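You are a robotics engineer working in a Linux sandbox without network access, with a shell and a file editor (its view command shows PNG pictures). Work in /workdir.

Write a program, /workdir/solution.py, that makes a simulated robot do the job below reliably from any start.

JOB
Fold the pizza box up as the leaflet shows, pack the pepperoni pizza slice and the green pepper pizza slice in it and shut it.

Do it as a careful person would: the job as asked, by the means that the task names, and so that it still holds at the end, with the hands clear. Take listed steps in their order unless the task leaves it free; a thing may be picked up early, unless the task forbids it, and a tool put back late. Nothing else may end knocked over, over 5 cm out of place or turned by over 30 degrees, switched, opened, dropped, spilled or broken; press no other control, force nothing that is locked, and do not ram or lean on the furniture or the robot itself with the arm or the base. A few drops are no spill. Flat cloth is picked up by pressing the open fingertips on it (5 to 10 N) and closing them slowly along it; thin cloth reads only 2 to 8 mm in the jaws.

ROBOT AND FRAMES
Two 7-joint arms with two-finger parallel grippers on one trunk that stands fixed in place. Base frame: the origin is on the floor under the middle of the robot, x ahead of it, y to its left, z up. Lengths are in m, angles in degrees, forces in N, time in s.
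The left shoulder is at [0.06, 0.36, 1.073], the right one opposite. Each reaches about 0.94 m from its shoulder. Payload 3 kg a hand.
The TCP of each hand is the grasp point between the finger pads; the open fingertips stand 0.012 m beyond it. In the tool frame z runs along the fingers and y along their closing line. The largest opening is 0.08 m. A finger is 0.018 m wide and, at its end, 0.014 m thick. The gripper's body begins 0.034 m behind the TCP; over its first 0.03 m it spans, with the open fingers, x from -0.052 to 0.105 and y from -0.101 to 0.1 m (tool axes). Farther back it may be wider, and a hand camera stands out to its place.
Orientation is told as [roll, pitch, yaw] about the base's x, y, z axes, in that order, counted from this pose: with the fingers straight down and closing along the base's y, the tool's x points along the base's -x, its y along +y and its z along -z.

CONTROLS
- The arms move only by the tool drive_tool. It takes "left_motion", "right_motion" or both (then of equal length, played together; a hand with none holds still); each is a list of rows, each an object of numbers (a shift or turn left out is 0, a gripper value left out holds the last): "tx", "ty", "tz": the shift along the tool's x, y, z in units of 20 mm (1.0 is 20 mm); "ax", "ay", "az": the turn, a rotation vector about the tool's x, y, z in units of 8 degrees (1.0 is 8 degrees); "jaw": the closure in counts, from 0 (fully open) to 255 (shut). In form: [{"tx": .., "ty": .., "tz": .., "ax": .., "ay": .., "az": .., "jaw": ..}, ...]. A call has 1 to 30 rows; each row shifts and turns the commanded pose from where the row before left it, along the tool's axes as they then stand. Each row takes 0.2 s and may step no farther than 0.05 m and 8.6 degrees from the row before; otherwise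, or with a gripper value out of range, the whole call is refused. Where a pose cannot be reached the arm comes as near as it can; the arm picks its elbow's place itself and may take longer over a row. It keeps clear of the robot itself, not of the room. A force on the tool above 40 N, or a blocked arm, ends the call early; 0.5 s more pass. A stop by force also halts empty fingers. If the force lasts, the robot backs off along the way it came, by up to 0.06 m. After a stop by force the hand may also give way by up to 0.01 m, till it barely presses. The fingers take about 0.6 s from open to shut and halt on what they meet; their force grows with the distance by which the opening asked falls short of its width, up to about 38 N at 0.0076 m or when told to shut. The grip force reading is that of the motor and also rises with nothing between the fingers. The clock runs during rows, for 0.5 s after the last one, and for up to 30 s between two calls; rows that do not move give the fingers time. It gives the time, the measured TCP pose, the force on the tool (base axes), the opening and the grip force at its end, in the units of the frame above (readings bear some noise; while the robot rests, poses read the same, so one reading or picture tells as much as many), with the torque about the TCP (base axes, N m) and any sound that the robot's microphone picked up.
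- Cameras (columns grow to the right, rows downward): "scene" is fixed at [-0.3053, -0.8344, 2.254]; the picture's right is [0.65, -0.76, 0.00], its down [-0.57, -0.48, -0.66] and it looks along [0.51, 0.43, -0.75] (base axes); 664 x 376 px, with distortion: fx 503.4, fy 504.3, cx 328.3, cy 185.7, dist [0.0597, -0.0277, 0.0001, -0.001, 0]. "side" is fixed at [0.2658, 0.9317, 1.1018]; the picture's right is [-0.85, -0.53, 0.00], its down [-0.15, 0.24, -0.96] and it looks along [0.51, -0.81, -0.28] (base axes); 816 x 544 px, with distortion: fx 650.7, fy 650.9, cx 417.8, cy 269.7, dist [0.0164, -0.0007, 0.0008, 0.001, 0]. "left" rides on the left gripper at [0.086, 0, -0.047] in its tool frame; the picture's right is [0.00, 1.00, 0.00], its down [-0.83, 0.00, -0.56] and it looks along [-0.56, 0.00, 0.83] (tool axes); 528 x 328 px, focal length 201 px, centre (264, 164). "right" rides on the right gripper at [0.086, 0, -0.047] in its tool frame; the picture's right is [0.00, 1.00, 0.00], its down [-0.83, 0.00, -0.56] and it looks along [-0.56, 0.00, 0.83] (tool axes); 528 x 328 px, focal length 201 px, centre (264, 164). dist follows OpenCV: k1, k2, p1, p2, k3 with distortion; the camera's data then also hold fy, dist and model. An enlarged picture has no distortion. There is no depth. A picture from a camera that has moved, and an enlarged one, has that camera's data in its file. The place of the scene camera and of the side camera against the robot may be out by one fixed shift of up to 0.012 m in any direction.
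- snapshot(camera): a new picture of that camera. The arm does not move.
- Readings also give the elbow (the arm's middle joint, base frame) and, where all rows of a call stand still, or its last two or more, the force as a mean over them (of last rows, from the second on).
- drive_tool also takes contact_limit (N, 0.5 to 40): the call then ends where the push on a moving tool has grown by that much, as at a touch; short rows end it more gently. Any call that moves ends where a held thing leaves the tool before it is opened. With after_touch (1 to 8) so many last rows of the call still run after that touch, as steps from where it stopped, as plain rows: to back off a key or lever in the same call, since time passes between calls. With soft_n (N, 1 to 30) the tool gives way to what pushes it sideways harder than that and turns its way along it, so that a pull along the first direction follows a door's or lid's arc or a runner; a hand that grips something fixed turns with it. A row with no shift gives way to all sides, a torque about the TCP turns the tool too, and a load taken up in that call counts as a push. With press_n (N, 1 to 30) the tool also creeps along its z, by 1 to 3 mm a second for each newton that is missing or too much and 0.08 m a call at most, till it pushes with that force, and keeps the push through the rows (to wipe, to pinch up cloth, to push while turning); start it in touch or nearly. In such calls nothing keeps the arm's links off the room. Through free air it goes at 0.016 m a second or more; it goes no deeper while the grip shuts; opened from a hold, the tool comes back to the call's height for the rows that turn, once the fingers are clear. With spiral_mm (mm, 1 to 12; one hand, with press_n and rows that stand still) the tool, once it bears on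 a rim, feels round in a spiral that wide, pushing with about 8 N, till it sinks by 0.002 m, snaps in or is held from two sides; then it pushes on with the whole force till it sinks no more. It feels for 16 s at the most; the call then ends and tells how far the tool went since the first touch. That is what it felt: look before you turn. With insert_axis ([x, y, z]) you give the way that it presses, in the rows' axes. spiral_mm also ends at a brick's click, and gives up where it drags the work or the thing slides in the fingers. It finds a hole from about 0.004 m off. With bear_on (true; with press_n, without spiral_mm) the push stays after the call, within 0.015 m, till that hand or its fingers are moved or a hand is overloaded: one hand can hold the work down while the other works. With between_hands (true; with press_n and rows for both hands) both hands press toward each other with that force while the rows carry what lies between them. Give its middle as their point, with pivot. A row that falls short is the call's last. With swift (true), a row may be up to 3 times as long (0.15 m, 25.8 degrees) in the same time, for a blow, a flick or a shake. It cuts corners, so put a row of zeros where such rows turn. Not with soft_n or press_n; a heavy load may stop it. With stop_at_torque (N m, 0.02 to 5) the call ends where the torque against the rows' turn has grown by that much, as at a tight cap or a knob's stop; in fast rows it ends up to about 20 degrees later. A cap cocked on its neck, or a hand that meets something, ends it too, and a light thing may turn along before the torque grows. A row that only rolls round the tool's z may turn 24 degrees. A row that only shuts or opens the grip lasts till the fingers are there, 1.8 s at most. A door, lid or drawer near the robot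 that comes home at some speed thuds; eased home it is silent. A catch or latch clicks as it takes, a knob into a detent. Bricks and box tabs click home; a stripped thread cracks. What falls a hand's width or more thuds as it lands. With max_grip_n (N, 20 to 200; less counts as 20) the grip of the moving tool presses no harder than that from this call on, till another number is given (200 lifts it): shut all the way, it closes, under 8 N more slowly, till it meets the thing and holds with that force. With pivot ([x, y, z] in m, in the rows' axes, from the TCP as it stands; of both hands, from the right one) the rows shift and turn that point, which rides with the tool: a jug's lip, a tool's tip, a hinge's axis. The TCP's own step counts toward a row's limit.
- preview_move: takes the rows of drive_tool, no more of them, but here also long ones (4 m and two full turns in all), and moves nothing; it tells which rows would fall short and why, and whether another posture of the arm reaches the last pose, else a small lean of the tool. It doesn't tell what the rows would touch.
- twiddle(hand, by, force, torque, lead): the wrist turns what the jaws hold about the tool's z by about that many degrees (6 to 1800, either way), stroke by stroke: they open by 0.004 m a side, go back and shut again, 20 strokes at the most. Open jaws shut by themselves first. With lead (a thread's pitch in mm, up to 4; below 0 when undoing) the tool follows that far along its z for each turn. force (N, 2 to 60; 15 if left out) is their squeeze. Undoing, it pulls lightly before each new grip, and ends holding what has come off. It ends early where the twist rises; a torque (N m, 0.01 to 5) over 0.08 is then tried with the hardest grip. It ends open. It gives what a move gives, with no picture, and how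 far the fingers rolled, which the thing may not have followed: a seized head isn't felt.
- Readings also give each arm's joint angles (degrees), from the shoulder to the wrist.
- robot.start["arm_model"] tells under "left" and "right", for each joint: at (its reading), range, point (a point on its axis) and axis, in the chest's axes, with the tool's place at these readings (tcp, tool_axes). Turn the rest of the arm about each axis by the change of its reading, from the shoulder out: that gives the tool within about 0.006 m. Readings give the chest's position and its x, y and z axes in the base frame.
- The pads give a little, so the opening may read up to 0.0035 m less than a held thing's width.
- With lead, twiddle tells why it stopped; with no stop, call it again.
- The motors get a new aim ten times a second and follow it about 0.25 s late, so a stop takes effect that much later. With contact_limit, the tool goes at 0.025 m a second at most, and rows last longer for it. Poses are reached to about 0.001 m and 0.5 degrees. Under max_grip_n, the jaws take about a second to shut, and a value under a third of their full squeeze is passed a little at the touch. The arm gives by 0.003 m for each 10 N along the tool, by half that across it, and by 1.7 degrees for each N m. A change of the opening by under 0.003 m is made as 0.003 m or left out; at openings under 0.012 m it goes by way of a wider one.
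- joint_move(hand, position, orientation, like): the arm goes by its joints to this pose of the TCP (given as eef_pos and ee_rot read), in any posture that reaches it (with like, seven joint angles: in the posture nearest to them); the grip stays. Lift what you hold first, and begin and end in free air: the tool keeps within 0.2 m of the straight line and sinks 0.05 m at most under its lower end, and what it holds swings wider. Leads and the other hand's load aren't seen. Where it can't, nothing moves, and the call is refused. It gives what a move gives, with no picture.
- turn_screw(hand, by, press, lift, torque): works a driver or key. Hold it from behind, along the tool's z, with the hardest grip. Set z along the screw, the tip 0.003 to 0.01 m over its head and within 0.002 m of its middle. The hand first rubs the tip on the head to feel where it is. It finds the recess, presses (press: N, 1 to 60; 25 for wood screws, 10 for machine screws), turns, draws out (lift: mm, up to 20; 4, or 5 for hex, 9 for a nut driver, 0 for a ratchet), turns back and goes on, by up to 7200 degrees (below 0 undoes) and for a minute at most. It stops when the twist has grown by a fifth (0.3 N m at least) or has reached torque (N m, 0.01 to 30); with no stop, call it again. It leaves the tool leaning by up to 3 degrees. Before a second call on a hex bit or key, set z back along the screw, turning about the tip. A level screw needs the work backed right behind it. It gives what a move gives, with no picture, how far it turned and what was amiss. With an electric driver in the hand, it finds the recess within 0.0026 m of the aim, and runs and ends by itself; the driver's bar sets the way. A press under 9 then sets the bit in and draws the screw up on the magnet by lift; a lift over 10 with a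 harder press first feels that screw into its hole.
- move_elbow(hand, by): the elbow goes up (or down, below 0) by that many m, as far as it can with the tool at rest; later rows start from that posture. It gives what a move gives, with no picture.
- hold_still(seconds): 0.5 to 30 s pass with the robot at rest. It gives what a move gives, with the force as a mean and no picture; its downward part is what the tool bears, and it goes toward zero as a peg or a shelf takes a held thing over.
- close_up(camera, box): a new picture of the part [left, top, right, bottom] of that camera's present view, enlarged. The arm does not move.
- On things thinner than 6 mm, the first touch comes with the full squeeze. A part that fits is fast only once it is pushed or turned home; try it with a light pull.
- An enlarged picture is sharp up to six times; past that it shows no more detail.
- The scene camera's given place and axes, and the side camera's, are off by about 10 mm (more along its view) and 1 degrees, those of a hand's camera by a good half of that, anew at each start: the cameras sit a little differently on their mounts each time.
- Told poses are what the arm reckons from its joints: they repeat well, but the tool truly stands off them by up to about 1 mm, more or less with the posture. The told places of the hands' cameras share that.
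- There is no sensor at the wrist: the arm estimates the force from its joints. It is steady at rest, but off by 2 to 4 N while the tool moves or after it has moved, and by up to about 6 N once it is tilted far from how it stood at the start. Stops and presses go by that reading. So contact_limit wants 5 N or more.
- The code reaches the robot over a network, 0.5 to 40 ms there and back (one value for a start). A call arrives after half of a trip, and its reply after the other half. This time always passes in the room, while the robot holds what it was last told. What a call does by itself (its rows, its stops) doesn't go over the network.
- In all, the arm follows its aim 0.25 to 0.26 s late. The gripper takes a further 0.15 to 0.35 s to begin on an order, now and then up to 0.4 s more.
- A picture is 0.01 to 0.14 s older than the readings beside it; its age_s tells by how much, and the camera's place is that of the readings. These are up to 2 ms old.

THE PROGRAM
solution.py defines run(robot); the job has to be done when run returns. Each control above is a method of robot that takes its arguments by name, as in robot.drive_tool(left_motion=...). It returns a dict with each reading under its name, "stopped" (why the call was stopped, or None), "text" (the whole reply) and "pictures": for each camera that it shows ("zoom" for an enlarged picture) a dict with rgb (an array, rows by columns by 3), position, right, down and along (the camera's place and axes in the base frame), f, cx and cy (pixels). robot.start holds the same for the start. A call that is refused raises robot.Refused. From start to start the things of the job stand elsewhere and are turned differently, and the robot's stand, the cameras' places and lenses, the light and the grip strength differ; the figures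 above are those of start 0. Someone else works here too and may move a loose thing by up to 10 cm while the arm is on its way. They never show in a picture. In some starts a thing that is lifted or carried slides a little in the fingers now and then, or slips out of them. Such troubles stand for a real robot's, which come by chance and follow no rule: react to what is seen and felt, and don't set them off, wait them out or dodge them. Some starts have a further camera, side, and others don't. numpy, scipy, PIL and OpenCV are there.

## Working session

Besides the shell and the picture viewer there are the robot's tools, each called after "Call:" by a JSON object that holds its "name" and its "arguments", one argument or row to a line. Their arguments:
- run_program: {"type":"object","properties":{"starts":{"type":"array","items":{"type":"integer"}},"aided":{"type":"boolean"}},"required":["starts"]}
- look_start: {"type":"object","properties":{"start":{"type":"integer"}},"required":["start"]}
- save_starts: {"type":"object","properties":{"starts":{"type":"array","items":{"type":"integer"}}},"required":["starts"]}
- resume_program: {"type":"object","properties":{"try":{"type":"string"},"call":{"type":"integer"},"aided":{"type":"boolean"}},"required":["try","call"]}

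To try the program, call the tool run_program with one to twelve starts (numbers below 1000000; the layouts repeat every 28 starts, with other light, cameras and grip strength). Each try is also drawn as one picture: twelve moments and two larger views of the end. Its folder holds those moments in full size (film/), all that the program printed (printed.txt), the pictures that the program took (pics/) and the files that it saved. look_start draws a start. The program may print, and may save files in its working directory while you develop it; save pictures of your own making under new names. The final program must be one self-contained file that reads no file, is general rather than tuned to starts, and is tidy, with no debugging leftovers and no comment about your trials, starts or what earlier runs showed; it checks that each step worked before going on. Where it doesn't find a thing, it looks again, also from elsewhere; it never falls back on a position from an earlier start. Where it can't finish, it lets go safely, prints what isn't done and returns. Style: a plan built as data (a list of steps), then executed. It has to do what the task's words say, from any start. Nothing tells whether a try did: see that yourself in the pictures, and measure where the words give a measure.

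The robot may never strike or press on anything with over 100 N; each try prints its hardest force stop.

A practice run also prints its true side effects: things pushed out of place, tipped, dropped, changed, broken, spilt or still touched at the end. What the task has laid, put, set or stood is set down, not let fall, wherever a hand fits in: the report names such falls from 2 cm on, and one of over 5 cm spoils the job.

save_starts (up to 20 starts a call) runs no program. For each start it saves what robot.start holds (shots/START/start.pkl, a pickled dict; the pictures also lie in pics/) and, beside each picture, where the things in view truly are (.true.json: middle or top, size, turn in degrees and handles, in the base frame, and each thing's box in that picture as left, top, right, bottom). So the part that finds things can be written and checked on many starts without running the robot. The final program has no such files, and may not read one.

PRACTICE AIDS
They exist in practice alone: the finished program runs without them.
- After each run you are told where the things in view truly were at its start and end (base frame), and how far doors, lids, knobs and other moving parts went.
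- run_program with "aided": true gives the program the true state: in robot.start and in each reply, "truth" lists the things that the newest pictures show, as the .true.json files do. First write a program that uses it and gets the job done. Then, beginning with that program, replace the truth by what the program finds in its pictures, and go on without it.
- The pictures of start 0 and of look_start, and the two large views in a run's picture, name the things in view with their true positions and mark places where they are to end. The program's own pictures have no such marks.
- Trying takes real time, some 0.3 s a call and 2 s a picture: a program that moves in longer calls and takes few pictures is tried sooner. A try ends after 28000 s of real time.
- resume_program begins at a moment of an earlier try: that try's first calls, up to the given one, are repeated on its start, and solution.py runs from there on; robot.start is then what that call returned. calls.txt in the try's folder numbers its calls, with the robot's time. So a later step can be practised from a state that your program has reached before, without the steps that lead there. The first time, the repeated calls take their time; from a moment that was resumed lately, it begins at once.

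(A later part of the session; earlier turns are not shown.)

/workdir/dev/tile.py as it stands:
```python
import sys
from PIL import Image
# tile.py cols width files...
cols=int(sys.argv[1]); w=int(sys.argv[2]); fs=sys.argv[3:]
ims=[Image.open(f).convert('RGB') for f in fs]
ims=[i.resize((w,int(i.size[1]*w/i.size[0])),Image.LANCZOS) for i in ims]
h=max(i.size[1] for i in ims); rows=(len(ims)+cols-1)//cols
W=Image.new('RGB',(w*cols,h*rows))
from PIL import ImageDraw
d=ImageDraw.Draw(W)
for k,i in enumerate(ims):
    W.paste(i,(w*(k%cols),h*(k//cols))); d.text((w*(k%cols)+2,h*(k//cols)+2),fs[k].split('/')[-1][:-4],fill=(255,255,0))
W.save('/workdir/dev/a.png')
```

View /workdir/runs/130_start1009/film.png

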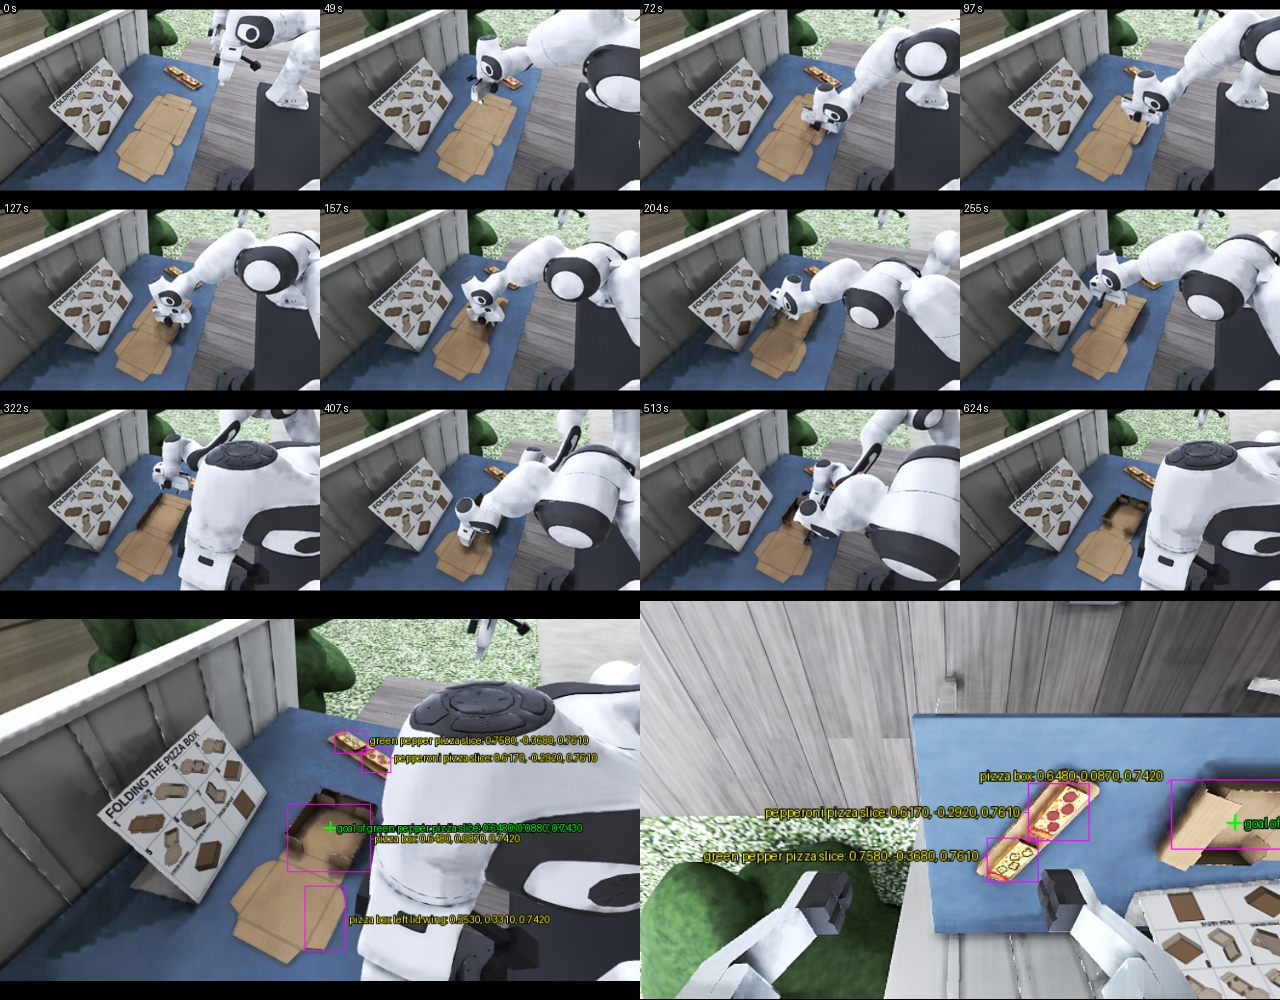

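```bash
cd /workdir && sed -n 30,62p runs/130_start1009/log.txt | cut -c1-260; sed -n 222,262p runs/130_start1009/calls.txt | cut -c1-150; cat src/f_tray.py
```

```text
LOOK 197 l [648.  89.  -3.] moved 0.2 err [-0.4  0.9 -0.1] [141   2]  | 
LOOK 205 r [649.  89.  -2.] moved 0.5 err [-0.4  0.5 -0.1] [112   0]  | 
LOOK 212 r [649.  88.  -2.] moved 1.1 err [-0.3 -0.5  0. ] [111   0]  | 
MERIT [162. 162.  69. 112. 112.]
LOOK 223 r [649.  88.  -2.] moved 0.2 err [-0.2 -0.5  0. ] [162   0]  | 
STATE 223 roll the front wall over the ears and lock it
LOOK 227 l [649.  89.  -3.] moved 1.5 err [-0.1  0.8 -0.1] [85  2]  | 
STOP 240 drive_tool stopped in row 9 (right hand): the force on the tool passed  [(array([ 1., -3., -1.]), 15.0)]
Could not roll the front wall over the ears and lock it: stopped in row 9 (right hand): the force on the tool passed its limit at 40 N (the readings are from after the stop); the commanded pose is now the measured one.
STATE 253 roll the front wall over the ears and lock it
MERIT [ 89.  90.  77. 112. 123. 219.  83.]
LOOK 255 l [647.  88.  -3.] moved 2.0 err [-0.2  1.5  0. ] [234   2]  | 
STATE 255 roll the front wall over the ears and lock it
LOST 258 left [63 38] 
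Could not roll the front wall over the ears and lock it: the box is not where it was.
STATE 265 roll the front wall over the ears and lock it
MERIT [233. 233.  73. 111. 126. 222.  74.]
LOOK 267 l [647.  89.  -3.] moved 0.5 err [-0.2  2.   0. ] [237   2]  | 
STATE 267 roll the front wall over the ears and lock it
SLIDE [647.5  88.6  -2.7] -> [638.3 109.1  -1.1] [629.2 129.5   0.4] [620. 150.   2.] left -1 -90
LOST 270 left [71 15] 
Could not roll the front wall over the ears and lock it: the box is not where it was.
STATE 277 roll the front wall over the ears and lock it
MERIT [233. 231.  75. 114. 128. 219.  88.]
LOOK 279 l [647.  88.  -3.] moved 0.7 err [-0.6  1.4  0. ] [237   2]  | 
STATE 279 roll the front wall over the ears and lock it
SLIDE [647.1  88.1  -2.7] -> [638.1 108.7  -1.2] [629.  129.4   0.4] [620. 150.   2.] left -1 -90
LOST 282 left [64 28] 
Could not roll the front wall over the ears and lock it: the box is not where it was.
STATE 289 roll the front wall over the ears and lock it
MERIT [231. 230.  77. 115. 124. 220.  84.]
LOOK 291 l [647.  88.  -3.] moved 0.4 err [-0.6  1.7 -0. ] [237   3]  | 
Not done: roll the front wall over the ears and lock it; raise the back wall and the lid; bend the lid's flap; bend the lid's right wing; bend the lid's left wing; pack one slice; pack the other slice; swing the lid over with its wings inside; shut the lid wit
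222 462.9 s drive_tool
223 462.9 s snapshot
224 467.4 s joint_move
225 470.8 s joint_move
226 472.8 s drive_tool
227 472.8 s snapshot
228 476.7 s drive_tool
229 478.8 s drive_tool
230 483.5 s joint_move
231 485.0 s drive_tool
232 487.7 s drive_tool
233 489.5 s drive_tool
234 490.8 s drive_tool
235 495.3 s drive_tool
236 496.4 s drive_tool
237 500.2 s drive_tool
238 506.1 s drive_tool
239 513.1 s drive_tool
240 515.6 s drive_tool
241 516.8 s drive_tool
242 518.4 s drive_tool
243 519.9 s drive_tool
244 522.2 s drive_tool
245 526.1 s joint_move
246 527.4 s drive_tool
247 528.3 s drive_tool
248 529.0 s drive_tool
249 530.5 s drive_tool
250 532.1 s drive_tool
251 534.4 s drive_tool
252 538.5 s joint_move
253 540.2 s drive_tool
254 544.4 s joint_move
255 544.4 s snapshot
256 550.2 s joint_move
257 551.5 s drive_tool
258 551.5 s snapshot
259 554.5 s drive_tool
260 556.1 s drive_tool
261 557.6 s drive_tool
262 558.9 s drive_tool


def hold_pose(box, e):
    """A fingertip on the flat wall at the front (e = -1) or back (e = 1) end."""
    R = grip(90 - 90 * e, (U, -20 * e))
    return box.pose((0, 5 + 130 * e, CARD), R, lowest(R, 20), 20)


def ear_pose(box, s, e, angle, side=84.0):
    """The shut fingers against the outer face of an ear, and the way they push."""
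    R = grip(90 + 90 * s, (U, -17 * e), (V, 7 * s))
    up, inward = vec(s * cos(side), 0, sin(side)), vec(-s * sin(side), 0, cos(side))
    along, normal = e * V * cos(angle) + inward * sin(angle), inward * cos(angle) - e * V * sin(angle)
    thickness = max(R @ vec(x, y, 0) @ normal for x in (-9, 9) for y in (-14, 14))
    at = vec(s * 91.5, e * 93.2, 1.5) + 11.5 * up + 36 * along - (1.5 + thickness) * normal
    return box.pose((*at[:2], 13 + 36 * along[2]), R, gap=0), box.way(*normal)


def ears(e):
    return [SIDES[s] + (" front ear" if e < 0 else " back ear") for s in SIDES]


def ear_shapes(e):
    return [dict(zip(ears(e), angles)) for angles in ((0, 0), (0, 85), (85, 0), (85, 85))]


def ear_strokes(cell, e):
    hand = HANDS[e < 0]
    return [(other(hand), [hold_pose(LOCAL, -e)])] + [(hand, [ear_pose(LOCAL, s, e, angle)[0] for angle in (-20, 140)]) for s in SIDES]


def fold_ears(cell, e, over=145.0):
    """One hand holds the blank down while the other pushes the two ears at one end round past square."""
    rig, hand = cell.rig, HANDS[e < 0]
    holder = other(hand)
    cell.aside(hand)
    cell.overlook(holder, -e)
    cell.travel(holder, hold_pose(cell.box, -e).shifted(70 * Z), [hold_pose(cell.box, -e)])
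    rise = rig.touch(holder, hold_pose(cell.box, -e))
    rig.move(holder, hold_pose(cell.box, -e).shifted(rise * Z + rig.give(holder, -20 * Z)), step=2)
    for s, name in zip(SIDES, ears(e)):
        if cell.angle(name) > 60:
            continue

        def at(angle, push=0.0):
            pose, way = ear_pose(cell.box, s, e, angle, cell.angle(SIDES[s] + " side"))
            return pose.shifted(rig.give(hand, push * way))

        start = min(cell.angle(name), 20) - 20
        cell.travel(hand, at(start).shifted(70 * Z), [at(over)])
        cell.look(hand)
        rig.move(hand, at(start).shifted(45 * Z), at(start), step=15)
        rig.move(hand, *(at(angle, 1.2) for angle in np.linspace(start + 8, over, 18)), step=10)
        rig.wait(8)
        note(cell, hand, name)
        rig.move(hand, *(at(angle) for angle in np.linspace(over - 8, 66, 7)), at(66).shifted(80 * Z), step=12)
        cell.folds.update({name: 0.59 * over, SIDES[s] + " side": min(cell.angle(SIDES[s] + " side"), 80.5)})
    rig.shift(holder, rig.give(holder, 20 * Z) + 2 * Z, step=4)
    rig.shift(holder, 100 * Z)
    cell.park(holder)
    cell.overlook(hand, e, dict.fromkeys(ears(e), 2.0), ear_shapes(e)[:3])


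LANE, LIFT = -50.0, 50.0
FRONT_PINCH = Pinch("left", -1, 62, -90, -25)


def front_toe(box, v, z, gap, lean):
    """The pose with the back of the finger that is nearer to the lid at a point."""
    return box.pose((LANE, v, z), grip(180, (U, lean)), (0, -gap / 2 - 14, 12), gap)


def front_pad(box, v, z, gap, lean):
    """The pose with the tip of the other finger's pad at a point."""
    return box.pose((LANE, v, z), grip(180, (U, lean)), (0, gap / 2, 12), gap)


def front_edge(box, angle, overlap, raised=0.0):
    """The back of the leaning finger against the front end's edge, when that has been swung up by an angle."""
    length = 104.3 - min(0.12 * angle, 1.5) - np.clip(0.4 * (angle - 45), 0, 12) - overlap
    under = np.interp(angle, (45, 70), (10, 0))
    return front_toe(box, -96.5 - length * cos(angle) - 1.5 * sin(angle) + under * sin(22),
                     raised + length * sin(angle) - under * cos(22), 20, 22)


def front_strokes(cell):
    poses = [front_edge(LOCAL, 0, -25, LIFT), front_edge(LOCAL, 30, 5), front_pad(LOCAL, -118, 32, 58, 38), front_pad(LOCAL, -99, 13, 22, 0)]
    return [FRONT_PINCH.stroke(), ("right", poses)]


def front_shape(*angles):
    return dict(zip(("front wall", "wall top", "inner wall"), angles))


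LOCKED = {**front_shape(90, 80, 100), **dict.fromkeys([*ears(-1), "left side", "right side"], 90)}
FRONT_SHAPES = [front_shape(0, 0, 0), front_shape(25, 0, 0), front_shape(50, 0, 0), front_shape(52, 40, 70), LOCKED]


def lift_front(cell, pinch, hand):
    """Lifts the tray, sets a finger under the edge of its flat front end and lowers the tray again, which bends that end up."""
    rig, box, raised = cell.rig, cell.box, LIFT - 5
    rig.move(pinch.hand, pinch.pose(box), pinch.pose(box).shifted(LIFT * Z), step=8, angle=3)
    rig.move(hand, front_edge(box, 0, -25, raised), front_edge(box, 0, -5, raised), step=15)
    note(cell, hand, "near")
    rig.move(hand, front_edge(box, 0, 2.5, raised), step=2)
    note(cell, hand, "edge")
    drops = np.linspace(2.5, LIFT, 20)
    angles = np.degrees(np.arcsin(drops * raised / LIFT / 100))
    rig.play({pinch.hand: [pinch.pose(box).shifted((LIFT - drop) * Z) for drop in drops],
              hand: [front_edge(box, angle, min(2.5 + angle / 4, 5), raised * (1 - drop / LIFT)) for drop, angle in zip(drops, angles)]})
    return angles[-1]


def curl_front(cell, pinch, hand):
    """Swings the front end up and bends its inner half over toward the tray, till the jaws are astride the wall."""
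    rig, box, start = cell.rig, cell.box, cell.angle("front wall")
    if cell.angle("inner wall") > 30:
        cell.travel(hand, front_pad(box, -150, 120, 70, 38), [front_pad(box, -99, 13, 22, 0)])
        pinch.press(cell, 12)
        return rig.move(hand, front_pad(box, -150, 45, 70, 38), front_pad(box, -135, 40, 70, 38), step=15)
    cell.travel(hand, front_edge(box, start, -25, LIFT + 45), [front_pad(box, -99, 13, 22, 0)])
    if start < 16:
        start = lift_front(cell, pinch, hand)
    else:
        start -= 8
        rig.move(hand, front_edge(box, start + 8, -25), front_edge(box, start, -25), front_edge(box, start, 5), step=12)
    pinch.press(cell, 12)
    note(cell, hand, "down")
    rig.move(hand, *(front_edge(box, angle, np.interp(angle, (26, 70), (5, 0))) for angle, in between([(start,), (90,)], 4)))
    note(cell, hand, "up")
    rig.play({hand: stepped(lambda *key: front_toe(box, *key), [(-97, 93, 20, 22), (-78, 88, 40, 30), (-61, 76, 58, 38)])})
    note(cell, hand, "over")


def lock_front(cell, hand):
    """Rocks the pinched wall till its tabs click into the base: first widely, then with the palm on its top. Gives whether they did."""
    rig, before = cell.rig, cell.rig.clicks
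    widely = [(-91, 23, 12), (-93, 24, 24), (-93, 22, 10), (-93, 21, 0), (-93, 17, -4)]
    palming = [(-93, 7.5, lean) for lean in (-8, 8, -8, 8, -8, 0)]

    def at(v, z, lean):
        return cell.box.pose((LANE, v, z), grip(180, (U, lean)), (0, 0, 3.5))

    for height, keys in 3 * ((22, widely), (11.5, palming)):
        rig.move(hand, at(-99 + rig.gap(hand) / 2, height, 0), step=2)
        rig.jaws(hand, 0, 6)
        for key in keys:
            rig.move(hand, at(*key), step=1, angle=2)
            note(cell, hand, key)
            if rig.clicks - before >= 2:
                break
        rig.move(hand, rig.pose(hand), step=2)
        rig.jaws(hand, rig.gap(hand) + 4.5, 4)
        if rig.clicks - before >= 2:
            return True
    return False


def roll_front(cell):
    """Rolls the front wall's inner half over the ears and locks it."""
    rig, pinch, hand = cell.rig, FRONT_PINCH, "right"
    cell.aside(hand)
    pinch.take(cell)
    box, pinch.angle = cell.box, 90.0
    curl_front(cell, pinch, hand)
    keys = [(-118, 32, 58, 38), (-98, 38, 42, 38), (-98, 38, 42, 18), (-98, 37, 42, 0), (-98.5, 28, 38, 0), (-99, 20, 30, 0), (-99, 13, 22, 0)]
    rig.move(hand, *stepped(lambda *key: front_pad(box, *key), keys), step=10, angle=4)
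    note(cell, hand, "rolled")
    locked = lock_front(cell, hand)
    rig.shift(hand, 6 * Z, step=3)
    rig.jaws(hand, 40, 4)
    rig.move(hand, front_pad(box, -125, 120, 40, 10), step=20)
    pinch.release(cell)
    if not locked:
        raise Trouble("the tabs did not click home")
    cell.folds.update(LOCKED)
    cell.park(pinch.hand)
    cell.overlook(hand, -1, {"front wall": 15.0})
```

```bash
cd /workdir && sed -n 1,43p src/d_cell.py; sed -n 68,240p src/d_cell.py; cat src/i_plan.py
```

```text
LOCAL = Frame((0, 0, 0), 0.0)
SLICES = ("green pepper", "pepperoni")
LID = ("back wall", "lid")
MATCH = 0.45
PARK = {"left": Pose((400, 500, 1100), DOWN, 80), "right": Pose((400, -500, 1100), DOWN, 80)}
SURVEY = {"left": Pose((520, 280, 1130), grip(0, (V, 18)), 80), "right": Pose((520, -220, 1130), grip(0, (V, 18)), 80)}

# Corners of the gripper's body, its camera and the wrist, in tool axes.
HULL = np.array([(x, y, z) for xs, ys, zs in (((-31, 31), (-103, 0, 103), (-34, -108)), ((108,), (-17, 17), (-48, -81)), ((-53,), (0,), (-43,)),
                                              ((-55, 55), (0,), (-200, -270)), ((0,), (-55, 55), (-200, -270)))
                 for x in xs for y in ys for z in zs], float)


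def hull(pose):
    half = (80 if pose.gap is None else pose.gap) / 2 + 14
    return pose.p + np.vstack([(0, -half, 12), (0, half, 12), HULL]) @ pose.R.T


def hand_parts(pose, gap):
    """The corners of a gripper's body and of each of its fingers."""
    finger = np.array([(x, gap / 2 + y, z) for x in (-11, 11) for y, z in ((-2, 14), (18, 14), (-2, -25), (45, -25))])
    return [pose.p + part @ pose.R.T for part in (HULL, finger, finger * (1, -1, 1))]


def outline(box, folds, spacing=40.0):
    """Points along the edges of all panels."""
    return np.vstack([place(frame, np.vstack([[(*p, 0) for p in PANELS[name][3]], *rim(PANELS[name][3], spacing)[0]]))
                      for name, frame in panels(box, folds).items()])


class Cell:
    """The robot with what it knows of the table: where the box lies, how far it is folded, and where there is room."""

    def __init__(self, robot):
        self.rig = Rig(robot)
        self.mounts = {hand: np.zeros(6) for hand in HANDS}
        self.calibrated = set()
        self.box, self.folds, self.room, self.hold = None, {}, None, None
        # Where each slice was last seen, those in the box, the one that is on its way there, and the place that the first one left free.
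        self.slices, self.packed, self.astray, self.vacated = {}, [], None, None

    def travel(self, hand, pose, then=(), swivel=15.0):
        """Goes over everything on the table to a pose, in a posture that can go on to further poses."""
        rig, level = self.rig, self.top() + 25
        for extra in (0, 40, 90, 150):
            start, end = (self.aloft(hand, each, level + extra) for each in (rig.aim[hand], pose))
            first = rig.arms[hand].posture(start, near=np.array(rig.read[hand + "_joint angles"], float))[0]
            angles, miss = rig.postures(hand, [end, pose, *then], swivel)
            way = [hull(Pose(*rig.arms[hand].forward(first + (angles[0] - first) * k)[2:])) for k in np.linspace(0, 1, 12)]
            if np.min(way, axis=(0, 1))[2] > level - 12:
                break
        if miss > 3:
            raise Trouble("a pose was out of reach")
        if np.linalg.norm(start.p - rig.aim[hand].p) > 1:
            rig.move(hand, rig.aim[hand].shifted(Z * (start.p - rig.aim[hand].p)), start)
        try:
            rig.swing(hand, end, angles[0])
        except rig.robot.Refused:
            rig.move(hand, end)
        if np.linalg.norm(end.p - pose.p) > 1 or pose.gap is not None and abs(pose.gap - rig.gap(hand)) > 3:
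            rig.move(hand, pose.shifted(Z * (end.p - pose.p)), pose, step=25)

    def park(self, hand):
        if np.linalg.norm(self.rig.pose(hand).p - PARK[hand].p) > 30:
            self.travel(hand, PARK[hand])

    def aside(self, hand):
        """Makes sure that a hand is out of the other's way."""
        if np.linalg.norm((self.rig.pose(hand).p - self.box.origin)[:2]) < 330:
            self.park(hand)

    def overviews(self):
        """Pictures of the whole table by both hands, from one pair of places after another."""
        for shift in ((0, 0, 0), (60, -110, 0), (-40, 130, 30)):
            for hand in HANDS[::1 if shift[1] > 0 else -1]:
                self.travel(hand, SURVEY[hand].shifted(vec(*shift)))
            yield [self.view(self.shoot(hand)) for hand in HANDS]

    def survey(self):
        """Finds the box, the slices and the free room, from as many places as it takes."""
        shots = []
        for pair in self.overviews():
            shots += pair
            self.box = self.find_box(pair)
            for name in SLICES:
                found, score = best_of(find_slice(shot, name, vec(720, -100, TABLE + BOARD + SLICE), 420) for shot in pair)
                if score > MATCH:
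                    self.slices[name] = found
            if len(shots) > 2 and self.box is not None and len(self.slices) == len(SLICES):
                self.room = Room(shots, self.box, self.slices.values())
                return
        raise Trouble("the box or a slice is not to be seen")

    def relocate(self, shapes):
        """Measures the box anew, and searches the table for it if it is not where it was."""
        overviews = self.overviews()
        while True:
            try:
                return self.inspect("left", None, shapes)
            except Trouble:
                pair = next(overviews, None)
                if pair is None:
                    raise
                self.box = self.find_box(pair) or self.box

    def find_box(self, shots):
        """The box wherever it lies, or None."""
        best = (40, None)
        for half in (0, 180):
            guess = search_box(shots, self.folds, np.arange(450, 950, 16), np.arange(-400, 650, 16), half + np.arange(-90, 90, 6))
            for shot in shots:
                box, _, _, fits = fit_box([shot], np.zeros(6), guess, self.folds, calibrate=True, reaches=(14, 6, 3))
                good, wrong = sum(fits.values())
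                best = max(best, (good - 5 * wrong, box), key=lambda each: each[0])
        return best[1]

    def calibrate(self, hand):
        """Finds how a hand's camera sits on its mount, from pictures of the box taken while the hand turns on the spot."""
        if self.calibrated:
            self.overlook(other(hand), 1)
        self.park(other(hand))
        spot = vec(*self.box.point(0, 30, 0)[:2], self.top() + 170)
        shoulder = self.rig.arms[hand].points[1] * (1, 1, 0) + spot * Z
        while self.rig.arms[hand].spare(spot, -Z) < 40 or self.room.clearance(spot) < 125:
            spot += 0.02 * (shoulder - spot)
        yaws = (-190, -80, 30) if hand == "left" else (170, 60, -50)
        poses = [Pose(spot, grip(yaw), 80) for yaw in yaws]
        self.travel(hand, poses[0], poses[1:])
        shots = [self.shoot(hand)]
        for pose in poses[1:]:
            self.rig.move(hand, pose, angle=20)
            shots.append(self.shoot(hand))
        for y in (-170, 170):
            pose = Pose(vec(min(spot[0], 540), spot[1] + y, spot[2] + 30), grip(0), 80)
            if self.rig.arms[hand].spare(pose.p, -Z) > 20:
                self.rig.move(hand, pose)
                shots.append(self.shoot(hand))
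        loose = slack(self.folds)
        for guess, unsure in ((lambda: self.box, (2, 0.2) if self.calibrated else (60, 20)), (lambda: self.find_box(shots) or self.box, (60, 20))):
            box, folds, mount, fits = fit_box(shots, np.zeros(6), guess(), self.folds, loose, True, (16, 8, 4, 2), unsure)
            if trusty(fits, 200):
                self.box, self.folds, self.mounts[hand] = box, folds, mount
                self.calibrated.add(hand)
                return
        raise Trouble("the %s camera does not make out the box" % hand)

    def look(self, hand, loose=None, shapes=()):
        """Measures the box and its loose folds with a hand's camera. Of other shapes that it may have, one is taken if it fits clearly better."""
        shot, known, near = self.shoot(hand), self.box, np.arange(-120, 121, 8.0)

        def fit(shape, far, reaches=(12, 6, 3, 2)):
            folds, guess = {**self.folds, **shape}, known
            if far:
                guess = search_box([self.view(shot)], folds, known.origin[0] + near, known.origin[1] + near, known.yaw + np.arange(-40, 41, 4))
            free = {**slack(folds), **(loose or {}), **dict.fromkeys(shape, 12.0)}
            box, folds, _, fits = fit_box([shot], self.mounts[hand], guess, folds, free, False, reaches, (60, 20) if far else (4, 1.5))
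            doubt = 8 + sum((folds[name] - angle) ** 2 for name, angle in shape.items()) / 50 if shape else 0
            return sum(fits.values()) @ (1, -2) - doubt, box, folds, fits

        for far in (False, True):
            tries = [fit({}, far, (4, 3, 2))] + [fit(shape, far) for shape in ({}, *shapes)]
            _, box, folds, self.fits = max(tries, key=lambda each: each[0])
            if len(tries) > 2: print("MERIT", np.array([each[0] for each in tries]).round())
            if trusty(self.fits, 30) or far and self.astray and trusty(self.fits, 60, 0.4):  # A fallen slice spoils part of the outline.
                self.box, self.folds = box, folds
                return
        raise Trouble("the box is not where it was")

    def overlook(self, hand, e, loose=None, shapes=()):
        """Looks down on the box from over its front (e = -1) or back (e = 1) end, where its place shows best."""
        self.travel(hand, self.within(hand, self.box.pose((0, 60 * e, 150), grip(-90 * e), gap=80)))
        self.look(hand, loose, shapes)

    def inspect(self, hand, loose=None, shapes=()):
        """Looks at the box from above its side, where the lid's angle shows best."""
        s = 1 if hand == "left" else -1
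        self.aside(other(hand))
        eye = self.box.pose((s * 110, 40, max(240, *(self.top(shape) - TABLE + 30 for shape in ({}, *shapes)))), grip(90 + 90 * s), gap=80)
        self.travel(hand, self.within(hand, eye))
        self.look(hand, loose, shapes)

    def within(self, hand, pose):
        """A pose as near to a given one as the hand's reach and the tall things let it be."""
        arm = self.rig.arms[hand]
        for _ in range(40):
            if arm.spare(pose.p, pose.R[:, 2]) > 30 and self.room.clearance(hull(pose)).min() > 15:
                break
            pose = pose.shifted(0.012 * (arm.points[1] - pose.p) * (1, 1, 0))
        return pose

    def angle(self, *names):
        return sum(self.folds.get(name, 0.0) for name in names)


def slack(folds):
    """The folds that shift a little by themselves: a raised lid, and raised sides and their open ears till the front wall holds them."""
    angle = Counter(folds)
    sides = [name for name in PANELS if name.endswith("side") and angle[name] > 10 and angle["front wall"] < 78]
    ears = [name for name in PANELS if PANELS[name][0] in sides and angle[PANELS[name][0]] > 60 and angle[name] < 10]
    return {**dict.fromkeys(sides + [name for name in LID if angle["back wall"] > 10], 2.0), **dict.fromkeys(ears, 4.0)}


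def other(hand):
    return HANDS[1 - HANDS.index(hand)]


def trusty(fits, least, share=0.15):
    good, wrong = sum(fits.values())
    return good >= least and wrong <= share * good


# A step: what it does, the test of its being done, the hands' strokes on the box and a place of the box that suits them,
# and the shapes in which a failed attempt may leave the box.
Step = namedtuple("Step", "words action done strokes handy shapes", defaults=(None, None, ()))
GOES = 8
ACROSS, ASLANT, FACING = (630, 100, 2), (620, 150, 20), (640, 100, 85)


def sides_up(count):
    return lambda cell: sum(cell.angle(SIDES[s] + " side") >= UPRIGHT for s in SIDES) >= count or "right" in cell.calibrated


def folded(least, *names):
    return lambda cell: cell.angle(*names) >= least


def lid_raised(cell):
    return cell.angle(*LID) >= 24 or cell.angle("left wing") >= 35


def lid_shut(cell):
    return cell.angle(*LID) >= SHUT and cell.angle("flap") >= 70


def ears_step(words, e):
    return Step(words, partial(fold_ears, e=e), lambda cell: min(map(cell.angle, ears(e))) > 60, partial(ear_strokes, e=e), ACROSS, ear_shapes(e))


def rim_step(name, pinch, handy):
    return Step("bend the lid's " + name, partial(bend_rim, name=name, pinch=pinch), folded(35, name),
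                partial(rim_strokes, name=name, pinch=pinch), handy, [{name: angle} for angle in (0, 30, 60)])


SIDE_SHAPES = [{SIDES[s] + " side": angle} for s in SIDES for angle in (15, 40, 80)]
PLAN = [
    Step("find the box and the slices", lambda cell: cell.survey(), lambda cell: cell.room is not None),
    Step("gauge the left camera", lambda cell: cell.calibrate("left"), lambda cell: "left" in cell.calibrated),
    Step("fold up one side", fold_side, sides_up(1), shapes=SIDE_SHAPES),
    Step("fold up the other side", fold_side, sides_up(2), side_strokes, ACROSS, SIDE_SHAPES),
    Step("gauge the right camera", lambda cell: cell.calibrate("right"), lambda cell: "right" in cell.calibrated),
    ears_step("fold in the back ears", 1),
    ears_step("fold in the front ears", -1),
    Step("roll the front wall over the ears and lock it", roll_front, folded(78, "front wall"), front_strokes, ACROSS, FRONT_SHAPES),
    Step("raise the back wall and the lid", raise_lid, lid_raised, lid_strokes, ACROSS, [swung(angle) for angle in (0, 20, 40)]),
    rim_step("flap", NEAR_PINCH, ASLANT),
    rim_step("right wing", NEAR_PINCH, FACING),
    rim_step("left wing", FAR_PINCH, FACING),
    Step("pack one slice", pack_slice, lambda cell: len(cell.packed) > 0, pack_strokes, FACING),
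    Step("pack the other slice", pack_slice, lambda cell: len(cell.packed) > 1, pack_strokes, FACING),
    Step("swing the lid over with its wings inside", tuck_wings, folded(135, *LID), tuck_strokes, FACING, LID_SHAPES),
    Step("shut the lid with its flap inside", shut_lid, lid_shut, shapes=LID_SHAPES),
]


def retreat(cell):
    """Backs both hands away from the work; one that holds something goes last, and sets it down first."""
    rig = cell.rig

    def set_down(hand):
        if cell.hold and cell.hold.hand == hand:
            cell.hold.set_down(cell)

    def let_go(hand):
        if rig.aim[hand].p[2] < TABLE + 280:
            now, gap = rig.pose(hand), rig.gap(hand)
            rig.move(hand, now.back(2), step=3)
            rig.play({hand: [now.back(2 + k, min(gap + 25, 80) if gap > 0.8 else 0) for k in range(1, 6)]})
            rig.move(hand, now.back(50), step=10)

    def rise(hand):
        rig.shift(hand, Z * max(0, TABLE + 300 - rig.aim[hand].p[2]), step=25)

    for hand in sorted(HANDS, key=lambda each: cell.hold is not None and cell.hold.hand == each):
        for action in (set_down, let_go, rise, cell.park):
            try:
                rig.patience = PATIENCE
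                action(hand)
            except (Trouble, rig.robot.Refused) as trouble:
                print("While backing off: %s." % trouble)


def execute(cell, plan):
    """Does the first step that is not done, till none is left or one has taken too many goes. Gives the steps left."""
    goes, failed = Counter(), None
    while True:
        left = [step for step in plan if step is failed or not step.done(cell)]
        if not left or goes[left[0].words] >= GOES:
            return left
        step, cell.rig.patience = left[0], PATIENCE
        goes[step.words] += 1
        begin(cell, step)
        try:
            if failed:
                cell.relocate(failed.shapes)
                failed = None
                continue
            if step.strokes and cell.angle(*LID) < 70:
                later = [each.strokes(cell) for each in left[1:] if each.handy == step.handy]
                arrange(cell, step.strokes(cell), later, step.handy, goes[step.words])
            if not step.done(cell):
                step.action(cell)
        except (Trouble, ValueError, cell.rig.robot.Refused) as trouble:
            print("Could not %s: %s." % (step.words, trouble))
            failed = failed or (step if cell.room else None)
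            retreat(cell)


def run(robot):
    cell = Cell(robot)
    left = execute(cell, PLAN)
    retreat(cell)
    print("Not done: %s." % "; ".join(step.words for step in left) if left else "The box is folded, packed and shut.")
```

```bash
cd /workdir && sed -n 1,135p dev/hooks.py | cut -c1-220; grep -n "class Pinch" -A62 src/e_place.py | cut -c1-200
```

```text
# ---------------- dev only ----------------
import pickle, sys, time
from PIL import Image
_log=open('log.txt','w'); _print=print
def print(*a,**k):
    _print(*a,**k,file=_log); _log.flush()
np.set_printoptions(suppress=True,linewidth=220,precision=1)
def _seg(a,b,n=8): return a+(b-a)*np.linspace(0,1,n)[:,None]
HB=[((-9,9),(-54,54),(-5,12)),((-24,24),(-101,101),(-60,-34)),((-31,31),(-103,103),(-108,-60)),((-53,-28),(-18,18),(-80,-43)),((75,108),(-17,17),(-81,-48))]
def _boxpts(bx,d=12):
    g=[np.linspace(a,b,max(2,int((b-a)/d)+1)) for a,b in bx]
    return np.stack(np.meshgrid(*g),-1).reshape(-1,3)
HP=np.vstack([_boxpts(b) for b in HB[1:]])
def spheres(arm,q):
    P,A,p,R=arm.forward(np.array(q,float)); z=R[:,2]
    S=[np.c_[_seg(P[0],P[2]),[65]*8],np.c_[_seg(P[2],P[3],3),[68]*3],np.c_[_seg(P[3],P[4],10),[58]*10],np.c_[_seg(P[4],p-210*z,3),[55]*3],np.c_[_seg(p-250*z,p-150*z,4),[52,52,48,44]]]
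    b=-arm.outward*A[5]; f=(P[3]-P[4])/np.linalg.norm(P[3]-P[4])
    S.append(np.array([[*(P[4]+75*b),55],[*(P[4]+85*b+50*f),40],[*(P[4]+80*b+100*f),35],[*(P[4]+55*b+160*f),40]]))
    return np.vstack(S),p,R
def boxdist(pts,p,R,gap):
    L=(pts-p)@R; out=[]
    for i,b in enumerate(HB):
        b=np.array(b,float)
        if i==0: b[1]=(-gap/2-24,gap/2+24); b[2]=(-34,12)
        d=np.maximum(b[:,0]-L,L-b[:,1]); out.append(np.linalg.norm(np.maximum(d,0),axis=1)+np.minimum(d.max(1),0))
    return np.min(out,0)
def clearance(rig):
    S={h:spheres(rig.arms[h],rig.read[h+'_joint angles']) for h in HANDS}
    a,b=S['left'][0],S['right'][0]
    arm=(np.linalg.norm(a[:,None,:3]-b[None,:,:3],axis=2)-a[:,3:]-b[:,3]).min()
    hand=1e9
    for h,o in(('left','right'),('right','left')):
        s,p,R=S[h]; s2,p2,R2=S[o]
        hand=min(hand,(boxdist(s2[:,:3],p,R,rig.gap(h))-s2[:,3]).min(),boxdist(HP@R2.T+p2,p,R,rig.gap(h)).min())
    return round(arm),round(hand)
def tableclear(arm,q,edge=430):
    S=spheres(arm,q)[0]; return round(float((np.hypot(np.maximum(S[:,2]-740,0),np.maximum(edge-S[:,0],0))-S[:,3]).min()))
def handclear(P,g):
    out=1e9
    for h,o in(('left','right'),('right','left')):
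        z=P[o].R[:,2]; p=P[o].p
        out=min(out,boxdist(HP@P[o].R.T+p,P[h].p,P[h].R,g[h]).min(),(boxdist(_seg(p-250*z,p-150*z,4),P[h].p,P[h].R,g[h])-[52,52,48,44]).min())
    return out
HIDE=[]; TIMES=Counter()
import base64,zlib,os
_Rig=Rig
SHORT=lambda k:k.replace('left ','L').replace('right ','R').replace('front ','f').replace('back ','b').replace('lid w','w').replace('lid f','f').replace(' ','')
class Rig(_Rig):
    def __init__(s,robot):
        s.T={}; s.near={}; s.k=0; s.cams={}; s.n=N0; s.robot=robot; s.aided='truth' in robot.start or AIDED
        st=dict(robot.start)
        s.eat(st)
        if 'left_eef_pos' not in st or 'chest position' not in st: st.update(robot.hold_still(seconds=0.5)); s.n+=1
        st.setdefault('arm_model',ARM_MODEL)
        class P: pass
        p=P(); p.start=st
        _Rig.__init__(s,p); s.robot=robot
    def eat(s,r):
        for t in r.get('truth',[]) or []: s.T[t['name'].replace('pizza box ','')]=t; t['n']=s.n
    def call(s,name,**a):
        t=time.time()
        try: r=_Rig.call(s,name,**a); TIMES[name]+=time.time()-t; TIMES['n'+name]+=1
        except s.robot.Refused as e:
            s.n+=1; print('REFUSED',s.n,name,str(e)[:200]); raise
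        s.n+=1; s.eat(r)
        if r.get('stopped'): print('STOP',s.n,name,r['stopped'][:60],[(s.force(h).round(),round(s.gap(h),1)) for h in HANDS if h+' hand' in r['stopped']])
        for l in r['text'].split('\n'):
            if 'out of reach' in l: print('SHORT',s.n,l[:160])
            if 'sound' in l or 'heard' in l: print('SOUND',s.n,l[:100])
        if name in('drive_tool','joint_move'):
            c=clearance(s)
            c=(*c,*[tableclear(s.arms[h],s.read[h+'_joint angles']) for h in HANDS])
            if min(c)<6: print('CLEAR',s.n,c)
            for h in HANDS:
                q=np.array(s.read[h+'_joint angles']); m=np.minimum(q-s.arms[h].range[:,0],s.arms[h].range[:,1]-q)
                if m.min()<5 and s.near.get((h,m.argmin()),-99)<s.n-25: s.near[h,m.argmin()]=s.n; print('JOINT',s.n,h,m.argmin()+1,q.round())
        return r
    def play(s,paths,*o):
        n=max(map(len,paths.values())); g={h:s.gap(h) for h in HANDS}; worst=1e9
        for i in range(n):
            P={h:(paths[h][min(i,len(paths[h])-1)] if h in paths else s.aim[h]) for h in HANDS}
            for h in HANDS: g[h]=g[h] if P[h].gap is None else P[h].gap
            if np.linalg.norm(P['left'].p-P['right'].p)<330: worst=min(worst,handclear(P,g))
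        if worst<6: print('HANDS near',s.n,round(worst))
        return _Rig.play(s,paths,*o)
    def zoom(s,cam,P,rad):
        if cam not in s.cams: s.cams[cam]=s.call('snapshot',camera=cam)['pictures'][cam]
        pic=s.cams[cam]
        d=P/1000-pic['position']; z=d@pic['along']
        u=pic['cx']+pic['f']*(d@pic['right'])/z; v=pic['cy']+pic['f']*(d@pic['down'])/z; r=pic['f']*rad/1000/z
        H,W=pic['rgb'].shape[:2]; ru=r*W/H
        return s.call('close_up',camera=cam,box=[int(max(0,u-ru)),int(max(0,v-r)),int(min(W,u+ru)),int(min(H,v+r))])['pictures']['zoom']
    def save(s,img,tag):
        Image.fromarray(img).save('v%03d_%s.png'%(s.n,str(tag).replace(' ','')))
    def true(s):
        M={'pizza box':(0,0),'right side':(91.5,0),'left side':(-91.5,0),'front wall':(0,-96.5),'back wall':(0,96.5)}
        ks=[k for k in M if k in s.T and s.T[k]['n']==s.n]
        if len(ks)<2: return None
        A=np.array([M[k] for k in ks]);Q=1000*np.array([s.T[k].get('pivot',s.T[k]['centre'])[:2] for k in ks]);a=A-A.mean(0);q=Q-Q.mean(0)
        th=np.degrees(np.arctan2((a[:,0]*q[:,1]-a[:,1]*q[:,0]).sum(),(a*q).sum()))
        return Frame((*(Q.mean(0)-turn(Z,th)[:2,:2]@A.mean(0)),740),th)
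    def angles(s):
        return ' '.join('%s=%d'%(SHORT(k),round(t['now'])) for k,t in sorted(s.T.items()) if "now" in t and t['n']==s.n and abs(t["now"])>1.5 and not any(x in k for x in HIDE))
def boxerr(cell):
    T=cell.rig.true()
    return '' if T is None else 'err %s'%np.r_[T.local(cell.box.origin)[:2],wrap(cell.box.yaw-T.yaw)]
def slicerr(cell,name,f):
    t=cell.rig.T.get(name+' pizza slice')
    if not t or t['n']!=cell.rig.n: return ''
    T=Frame(1000*np.array(t['centre']),t['yaw']); return 'err %s'%np.r_[T.local(f.origin),wrap(f.yaw-T.yaw)]
VERBOSE=0; PEEK=None
def note(cell,h,tag,extra=''):
    r=cell.rig; B=cell.box; p=r.pose(h); t=''
    if not VERBOSE: return
    if PEEK and r.aided:
        r.save(r.zoom(PEEK[0],B.point(*PEEK[1]),PEEK[2])['rgb'],tag); t=boxerr(cell)+' '+r.angles()
    print(' ',r.n,tag,h[0],np.ravel(extra) if len(extra) else B.local(p.p+12*p.R[:,2]),'e',(p.p-r.aim[h].p)@B.axes,'F',(r.force(h)@B.axes).round(),'w %.1f %.0f'%(r.gap(h),r.read[h+'_grip_force']),t)
_Cell=Cell
class Cell(_Cell):
    def __init__(s,robot):
        _Cell.__init__(s,robot)
        if STATE:
            d=pickle.loads(zlib.decompress(base64.b64decode(STATE)))
            F=lambda x: Frame(*x)
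            s.mounts,s.calibrated,s.folds=d['mounts'],d['calibrated'],d['folds']; s.box=F(d['box']); s.slices={k:F(v) for k,v in d['slices'].items()}
            s.room=Room.__new__(Room); s.room.edge=d['edge']; s.room.maps=[m.astype(np.float32) for m in d['maps']]
            s.rig.aim={h:Pose(*d['aim'][h]) for h in HANDS}; s.__dict__.update(d['more']); s.packed=list(d.get('packed',{})); s.vacated=next((F(v) for v in d.get('packed',{}).values()),None)
            if len(s.packed)==2: s.room.low=BOARD
    def dump(s,tag=''):
        F=lambda f:(f.origin,f.axes)
        if s.room is None: return
        d=dict(mounts=s.mounts,calibrated=s.calibrated,folds=s.folds,box=F(s.box),slices={k:F(v) for k,v in s.slices.items()},edge=s.room.edge,maps=[np.clip(m,-300,300).astype(np.int16) for m in s.room.maps],aim={h:(a.p,
        open('state%03d.b64'%s.rig.n,'wb').write(base64.b64encode(zlib.compress(pickle.dumps(d))))
        print('STATE',s.rig.n,tag)
7:class Pinch:
8-    """A hold on a standing side by its faces."""
9-
10-    def __init__(self, hand, s, v, yaw, lean):
11-        self.hand, self.s, self.v, self.yaw, self.lean, self.angle = hand, s, v, yaw, lean, 90.0
12-
13-    def pose(self, box, gap=None):
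14-        at = (self.s * (91.5 + 26 * cos(self.angle)), self.v, 1.5 + 26 * sin(self.angle))
15-        return box.pose(at, grip(self.yaw, (U, self.lean), (V, self.s * (90 - self.angle))), gap=gap)
16-
17-    def stroke(self):
18-        return self.hand, [self.pose(LOCAL)]
19-
20-    def eye(self, cell):
21-        """A place over the tray's middle, from which neither side is seen edge on."""
22-        return cell.within(self.hand, cell.box.pose((0, self.v, 150), grip(self.yaw), gap=40))
23-
24-    def look(self, cell, loose=None, shapes=()):
25-        cell.rig.move(self.hand, self.eye(cell))
26-        cell.look(self.hand, loose, shapes)
27-
28-    def take(self, cell, then=()):
29-        rig = cell.rig
30-        cell.travel(self.hand, self.eye(cell), [self.pose(box) for box in (cell.box, *then)])
31-        cell.look(self.hand)
32-        self.angle = min(cell.angle(SIDES[self.s] + " side"), 90)
33-        above = self.pose(cell.box).shifted(60 * Z)
34-        rig.play({self.hand: rig.line(self.hand, [above], 30) + [above] + above.towards(self.pose(cell.box), 12, 8)})
35-        rig.jaws(self.hand, 0, 6)
36-        cell.hold = self
37-        self.check(cell)
38-
39-    def check(self, cell):
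40-        if not 0.8 < cell.rig.gap(self.hand) < 6:
41-            raise Trouble("the jaws do not hold the %s side" % SIDES[self.s])
42-
43-    def press(self, cell, force):
44-        cell.rig.move(self.hand, self.pose(cell.box).shifted(cell.rig.give(self.hand, -force * Z)), step=2)
45-
46-    def carry(self, cell, boxes):
47-        for k in range(0, len(boxes), 8):
48-            cell.rig.move(self.hand, *(self.pose(box).shifted(0.5 * Z) for box in boxes[k:k + 8]), step=12, angle=4, carrying=True)
49-            cell.box = boxes[k:k + 8][-1]
50-            self.check(cell)
51-
52-    def set_down(self, cell):
53-        rig, cell.hold = cell.rig, None
54-        aim, low = rig.aim[self.hand], self.pose(cell.box)
55-        if np.linalg.norm((aim.p - low.p)[:2]) > 25:
56-            low = aim.shifted(Z * (low.p - aim.p))
57-        if rig.gap(self.hand) > 0.8:
58-            rig.move(self.hand, low, step=3, angle=3)
59-
60-    def release(self, cell):
61-        self.set_down(cell)
62-        cell.rig.jaws(self.hand, 30, 4)
63-        cell.rig.shift(self.hand, 90 * Z, step=20)
64-
65-
66-def lie(box):
67-    return vec(*box.origin[:2], box.yaw)
68-
69-
```

```bash
cd /workdir && p=runs/130_start1009/pics; python3 dev/tile.py 3 528 $p/227_left.png $p/255_left.png $p/258_left.png $p/270_left.png $p/223_right.png; ls runs/130_start1009/film
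```

```text
00_0s.png
01_49s.png
02_72s.png
03_97s.png
04_127s.png
05_157s.png
06_204s.png
07_255s.png
08_322s.png
09_407s.png
10_513s.png
11_624s.pngTraceback (most recent call last):
  File "/workdir/dev/tile.py", line 5, in <module>
    ims=[Image.open(f).convert('RGB') for f in fs]
         ~~~~~~~~~~^^^
    fp = builtins.open(filename, "rb")
FileNotFoundError: [Errno 2] No such file or directory: 'runs/130_start1009/pics/227_left.png'
```

View /workdir/dev/a.png

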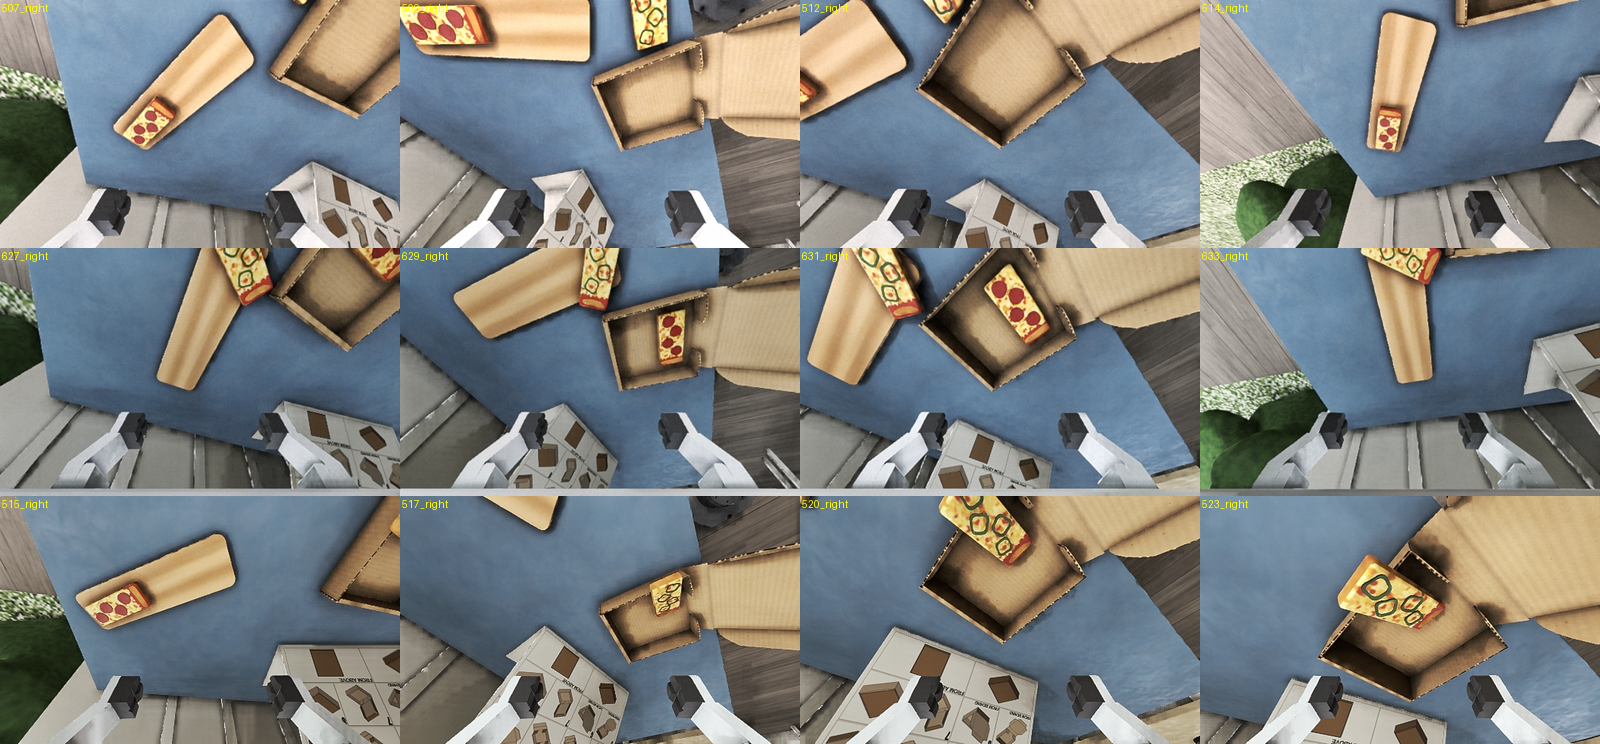

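```bash
cd /workdir && ls runs/130_start1009/pics | grep png | tail -12 | tr '\n' ' '; sed -n 136,175p dev/hooks.py | cut -c1-240; cat dev/full2.py; ls runs/130_start1009/*.b64 | tail -7 | tr '\n' ' '
```

```text
232_left.png 241_right.png 249_right.png 261_right.png 265_left.png 296_left.png 299_left.png 308_left.png 312_left.png 321_left.png 324_left.png 334_left.png     def shoot(s,hand):
        shot=_Cell.shoot(s,hand)
        if s.box is not None:
            T=s.rig.true()
            pickle.dump(dict(hand=hand,pic=dict(rgb=shot.rgb.astype(np.uint8),f=shot.f,cx=shot.centre[0]+.5,cy=shot.centre[1]+.5,position=shot.origin/1000,right=shot.axes[:,0],down=shot.axes[:,1],along=shot.axes[:,2]),tcp=shot.tcp,mount=s.m
        return shot
    def calibrate(s,hand):
        _Cell.calibrate(s,hand); print('CAL',s.rig.n,hand,s.mounts[hand],boxerr(s))
    def look(s,hand,*a,**k):
        B=s.box
        try: _Cell.look(s,hand,*a,**k)
        except Trouble:
            print('LOST',s.rig.n,hand,sum(s.fits.values()),s.rig.angles()); raise
        d=np.linalg.norm(s.box.origin-B.origin)+2*abs(wrap(s.box.yaw-B.yaw))
        print('LOOK',s.rig.n,hand[0],np.r_[s.box.origin[:2],s.box.yaw].round(),'moved %.1f'%d,boxerr(s),sum(s.fits.values()),' '.join('%s=%d'%(SHORT(k),round(v)) for k,v in sorted(s.folds.items()) if abs(v)>1.5 and not any(x in k for x in H
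STOP_AT=None
class Enough(Exception): pass
def begin(cell,step):
    cell.dump(step.words)
    if STOP_AT and STOP_AT in step.words: raise Enough()
    if cell.angle('front wall')>78: HIDE[:]=['ear','front wall','inner','top','side']
_run=run
def run(robot):
    t=time.time()
    try: _run(robot); print('TIMES',round(time.time()-t),round(time.process_time()),{k:round(v) for k,v in TIMES.items()})
    except Enough: print('ENOUGH')
    except Exception:
        import traceback; print('CRASH',traceback.format_exc())
_begin=begin
def begin(cell,step):
    global VERBOSE
    VERBOSE='pack' in step.words
    _begin(cell,step)
runs/130_start1009/state253.b64 runs/130_start1009/state255.b64 runs/130_start1009/state265.b64 runs/130_start1009/state267.b64 runs/130_start1009/state277.b64 runs/130_start1009/state279.b64 runs/130_start1009/state289.b64 
```

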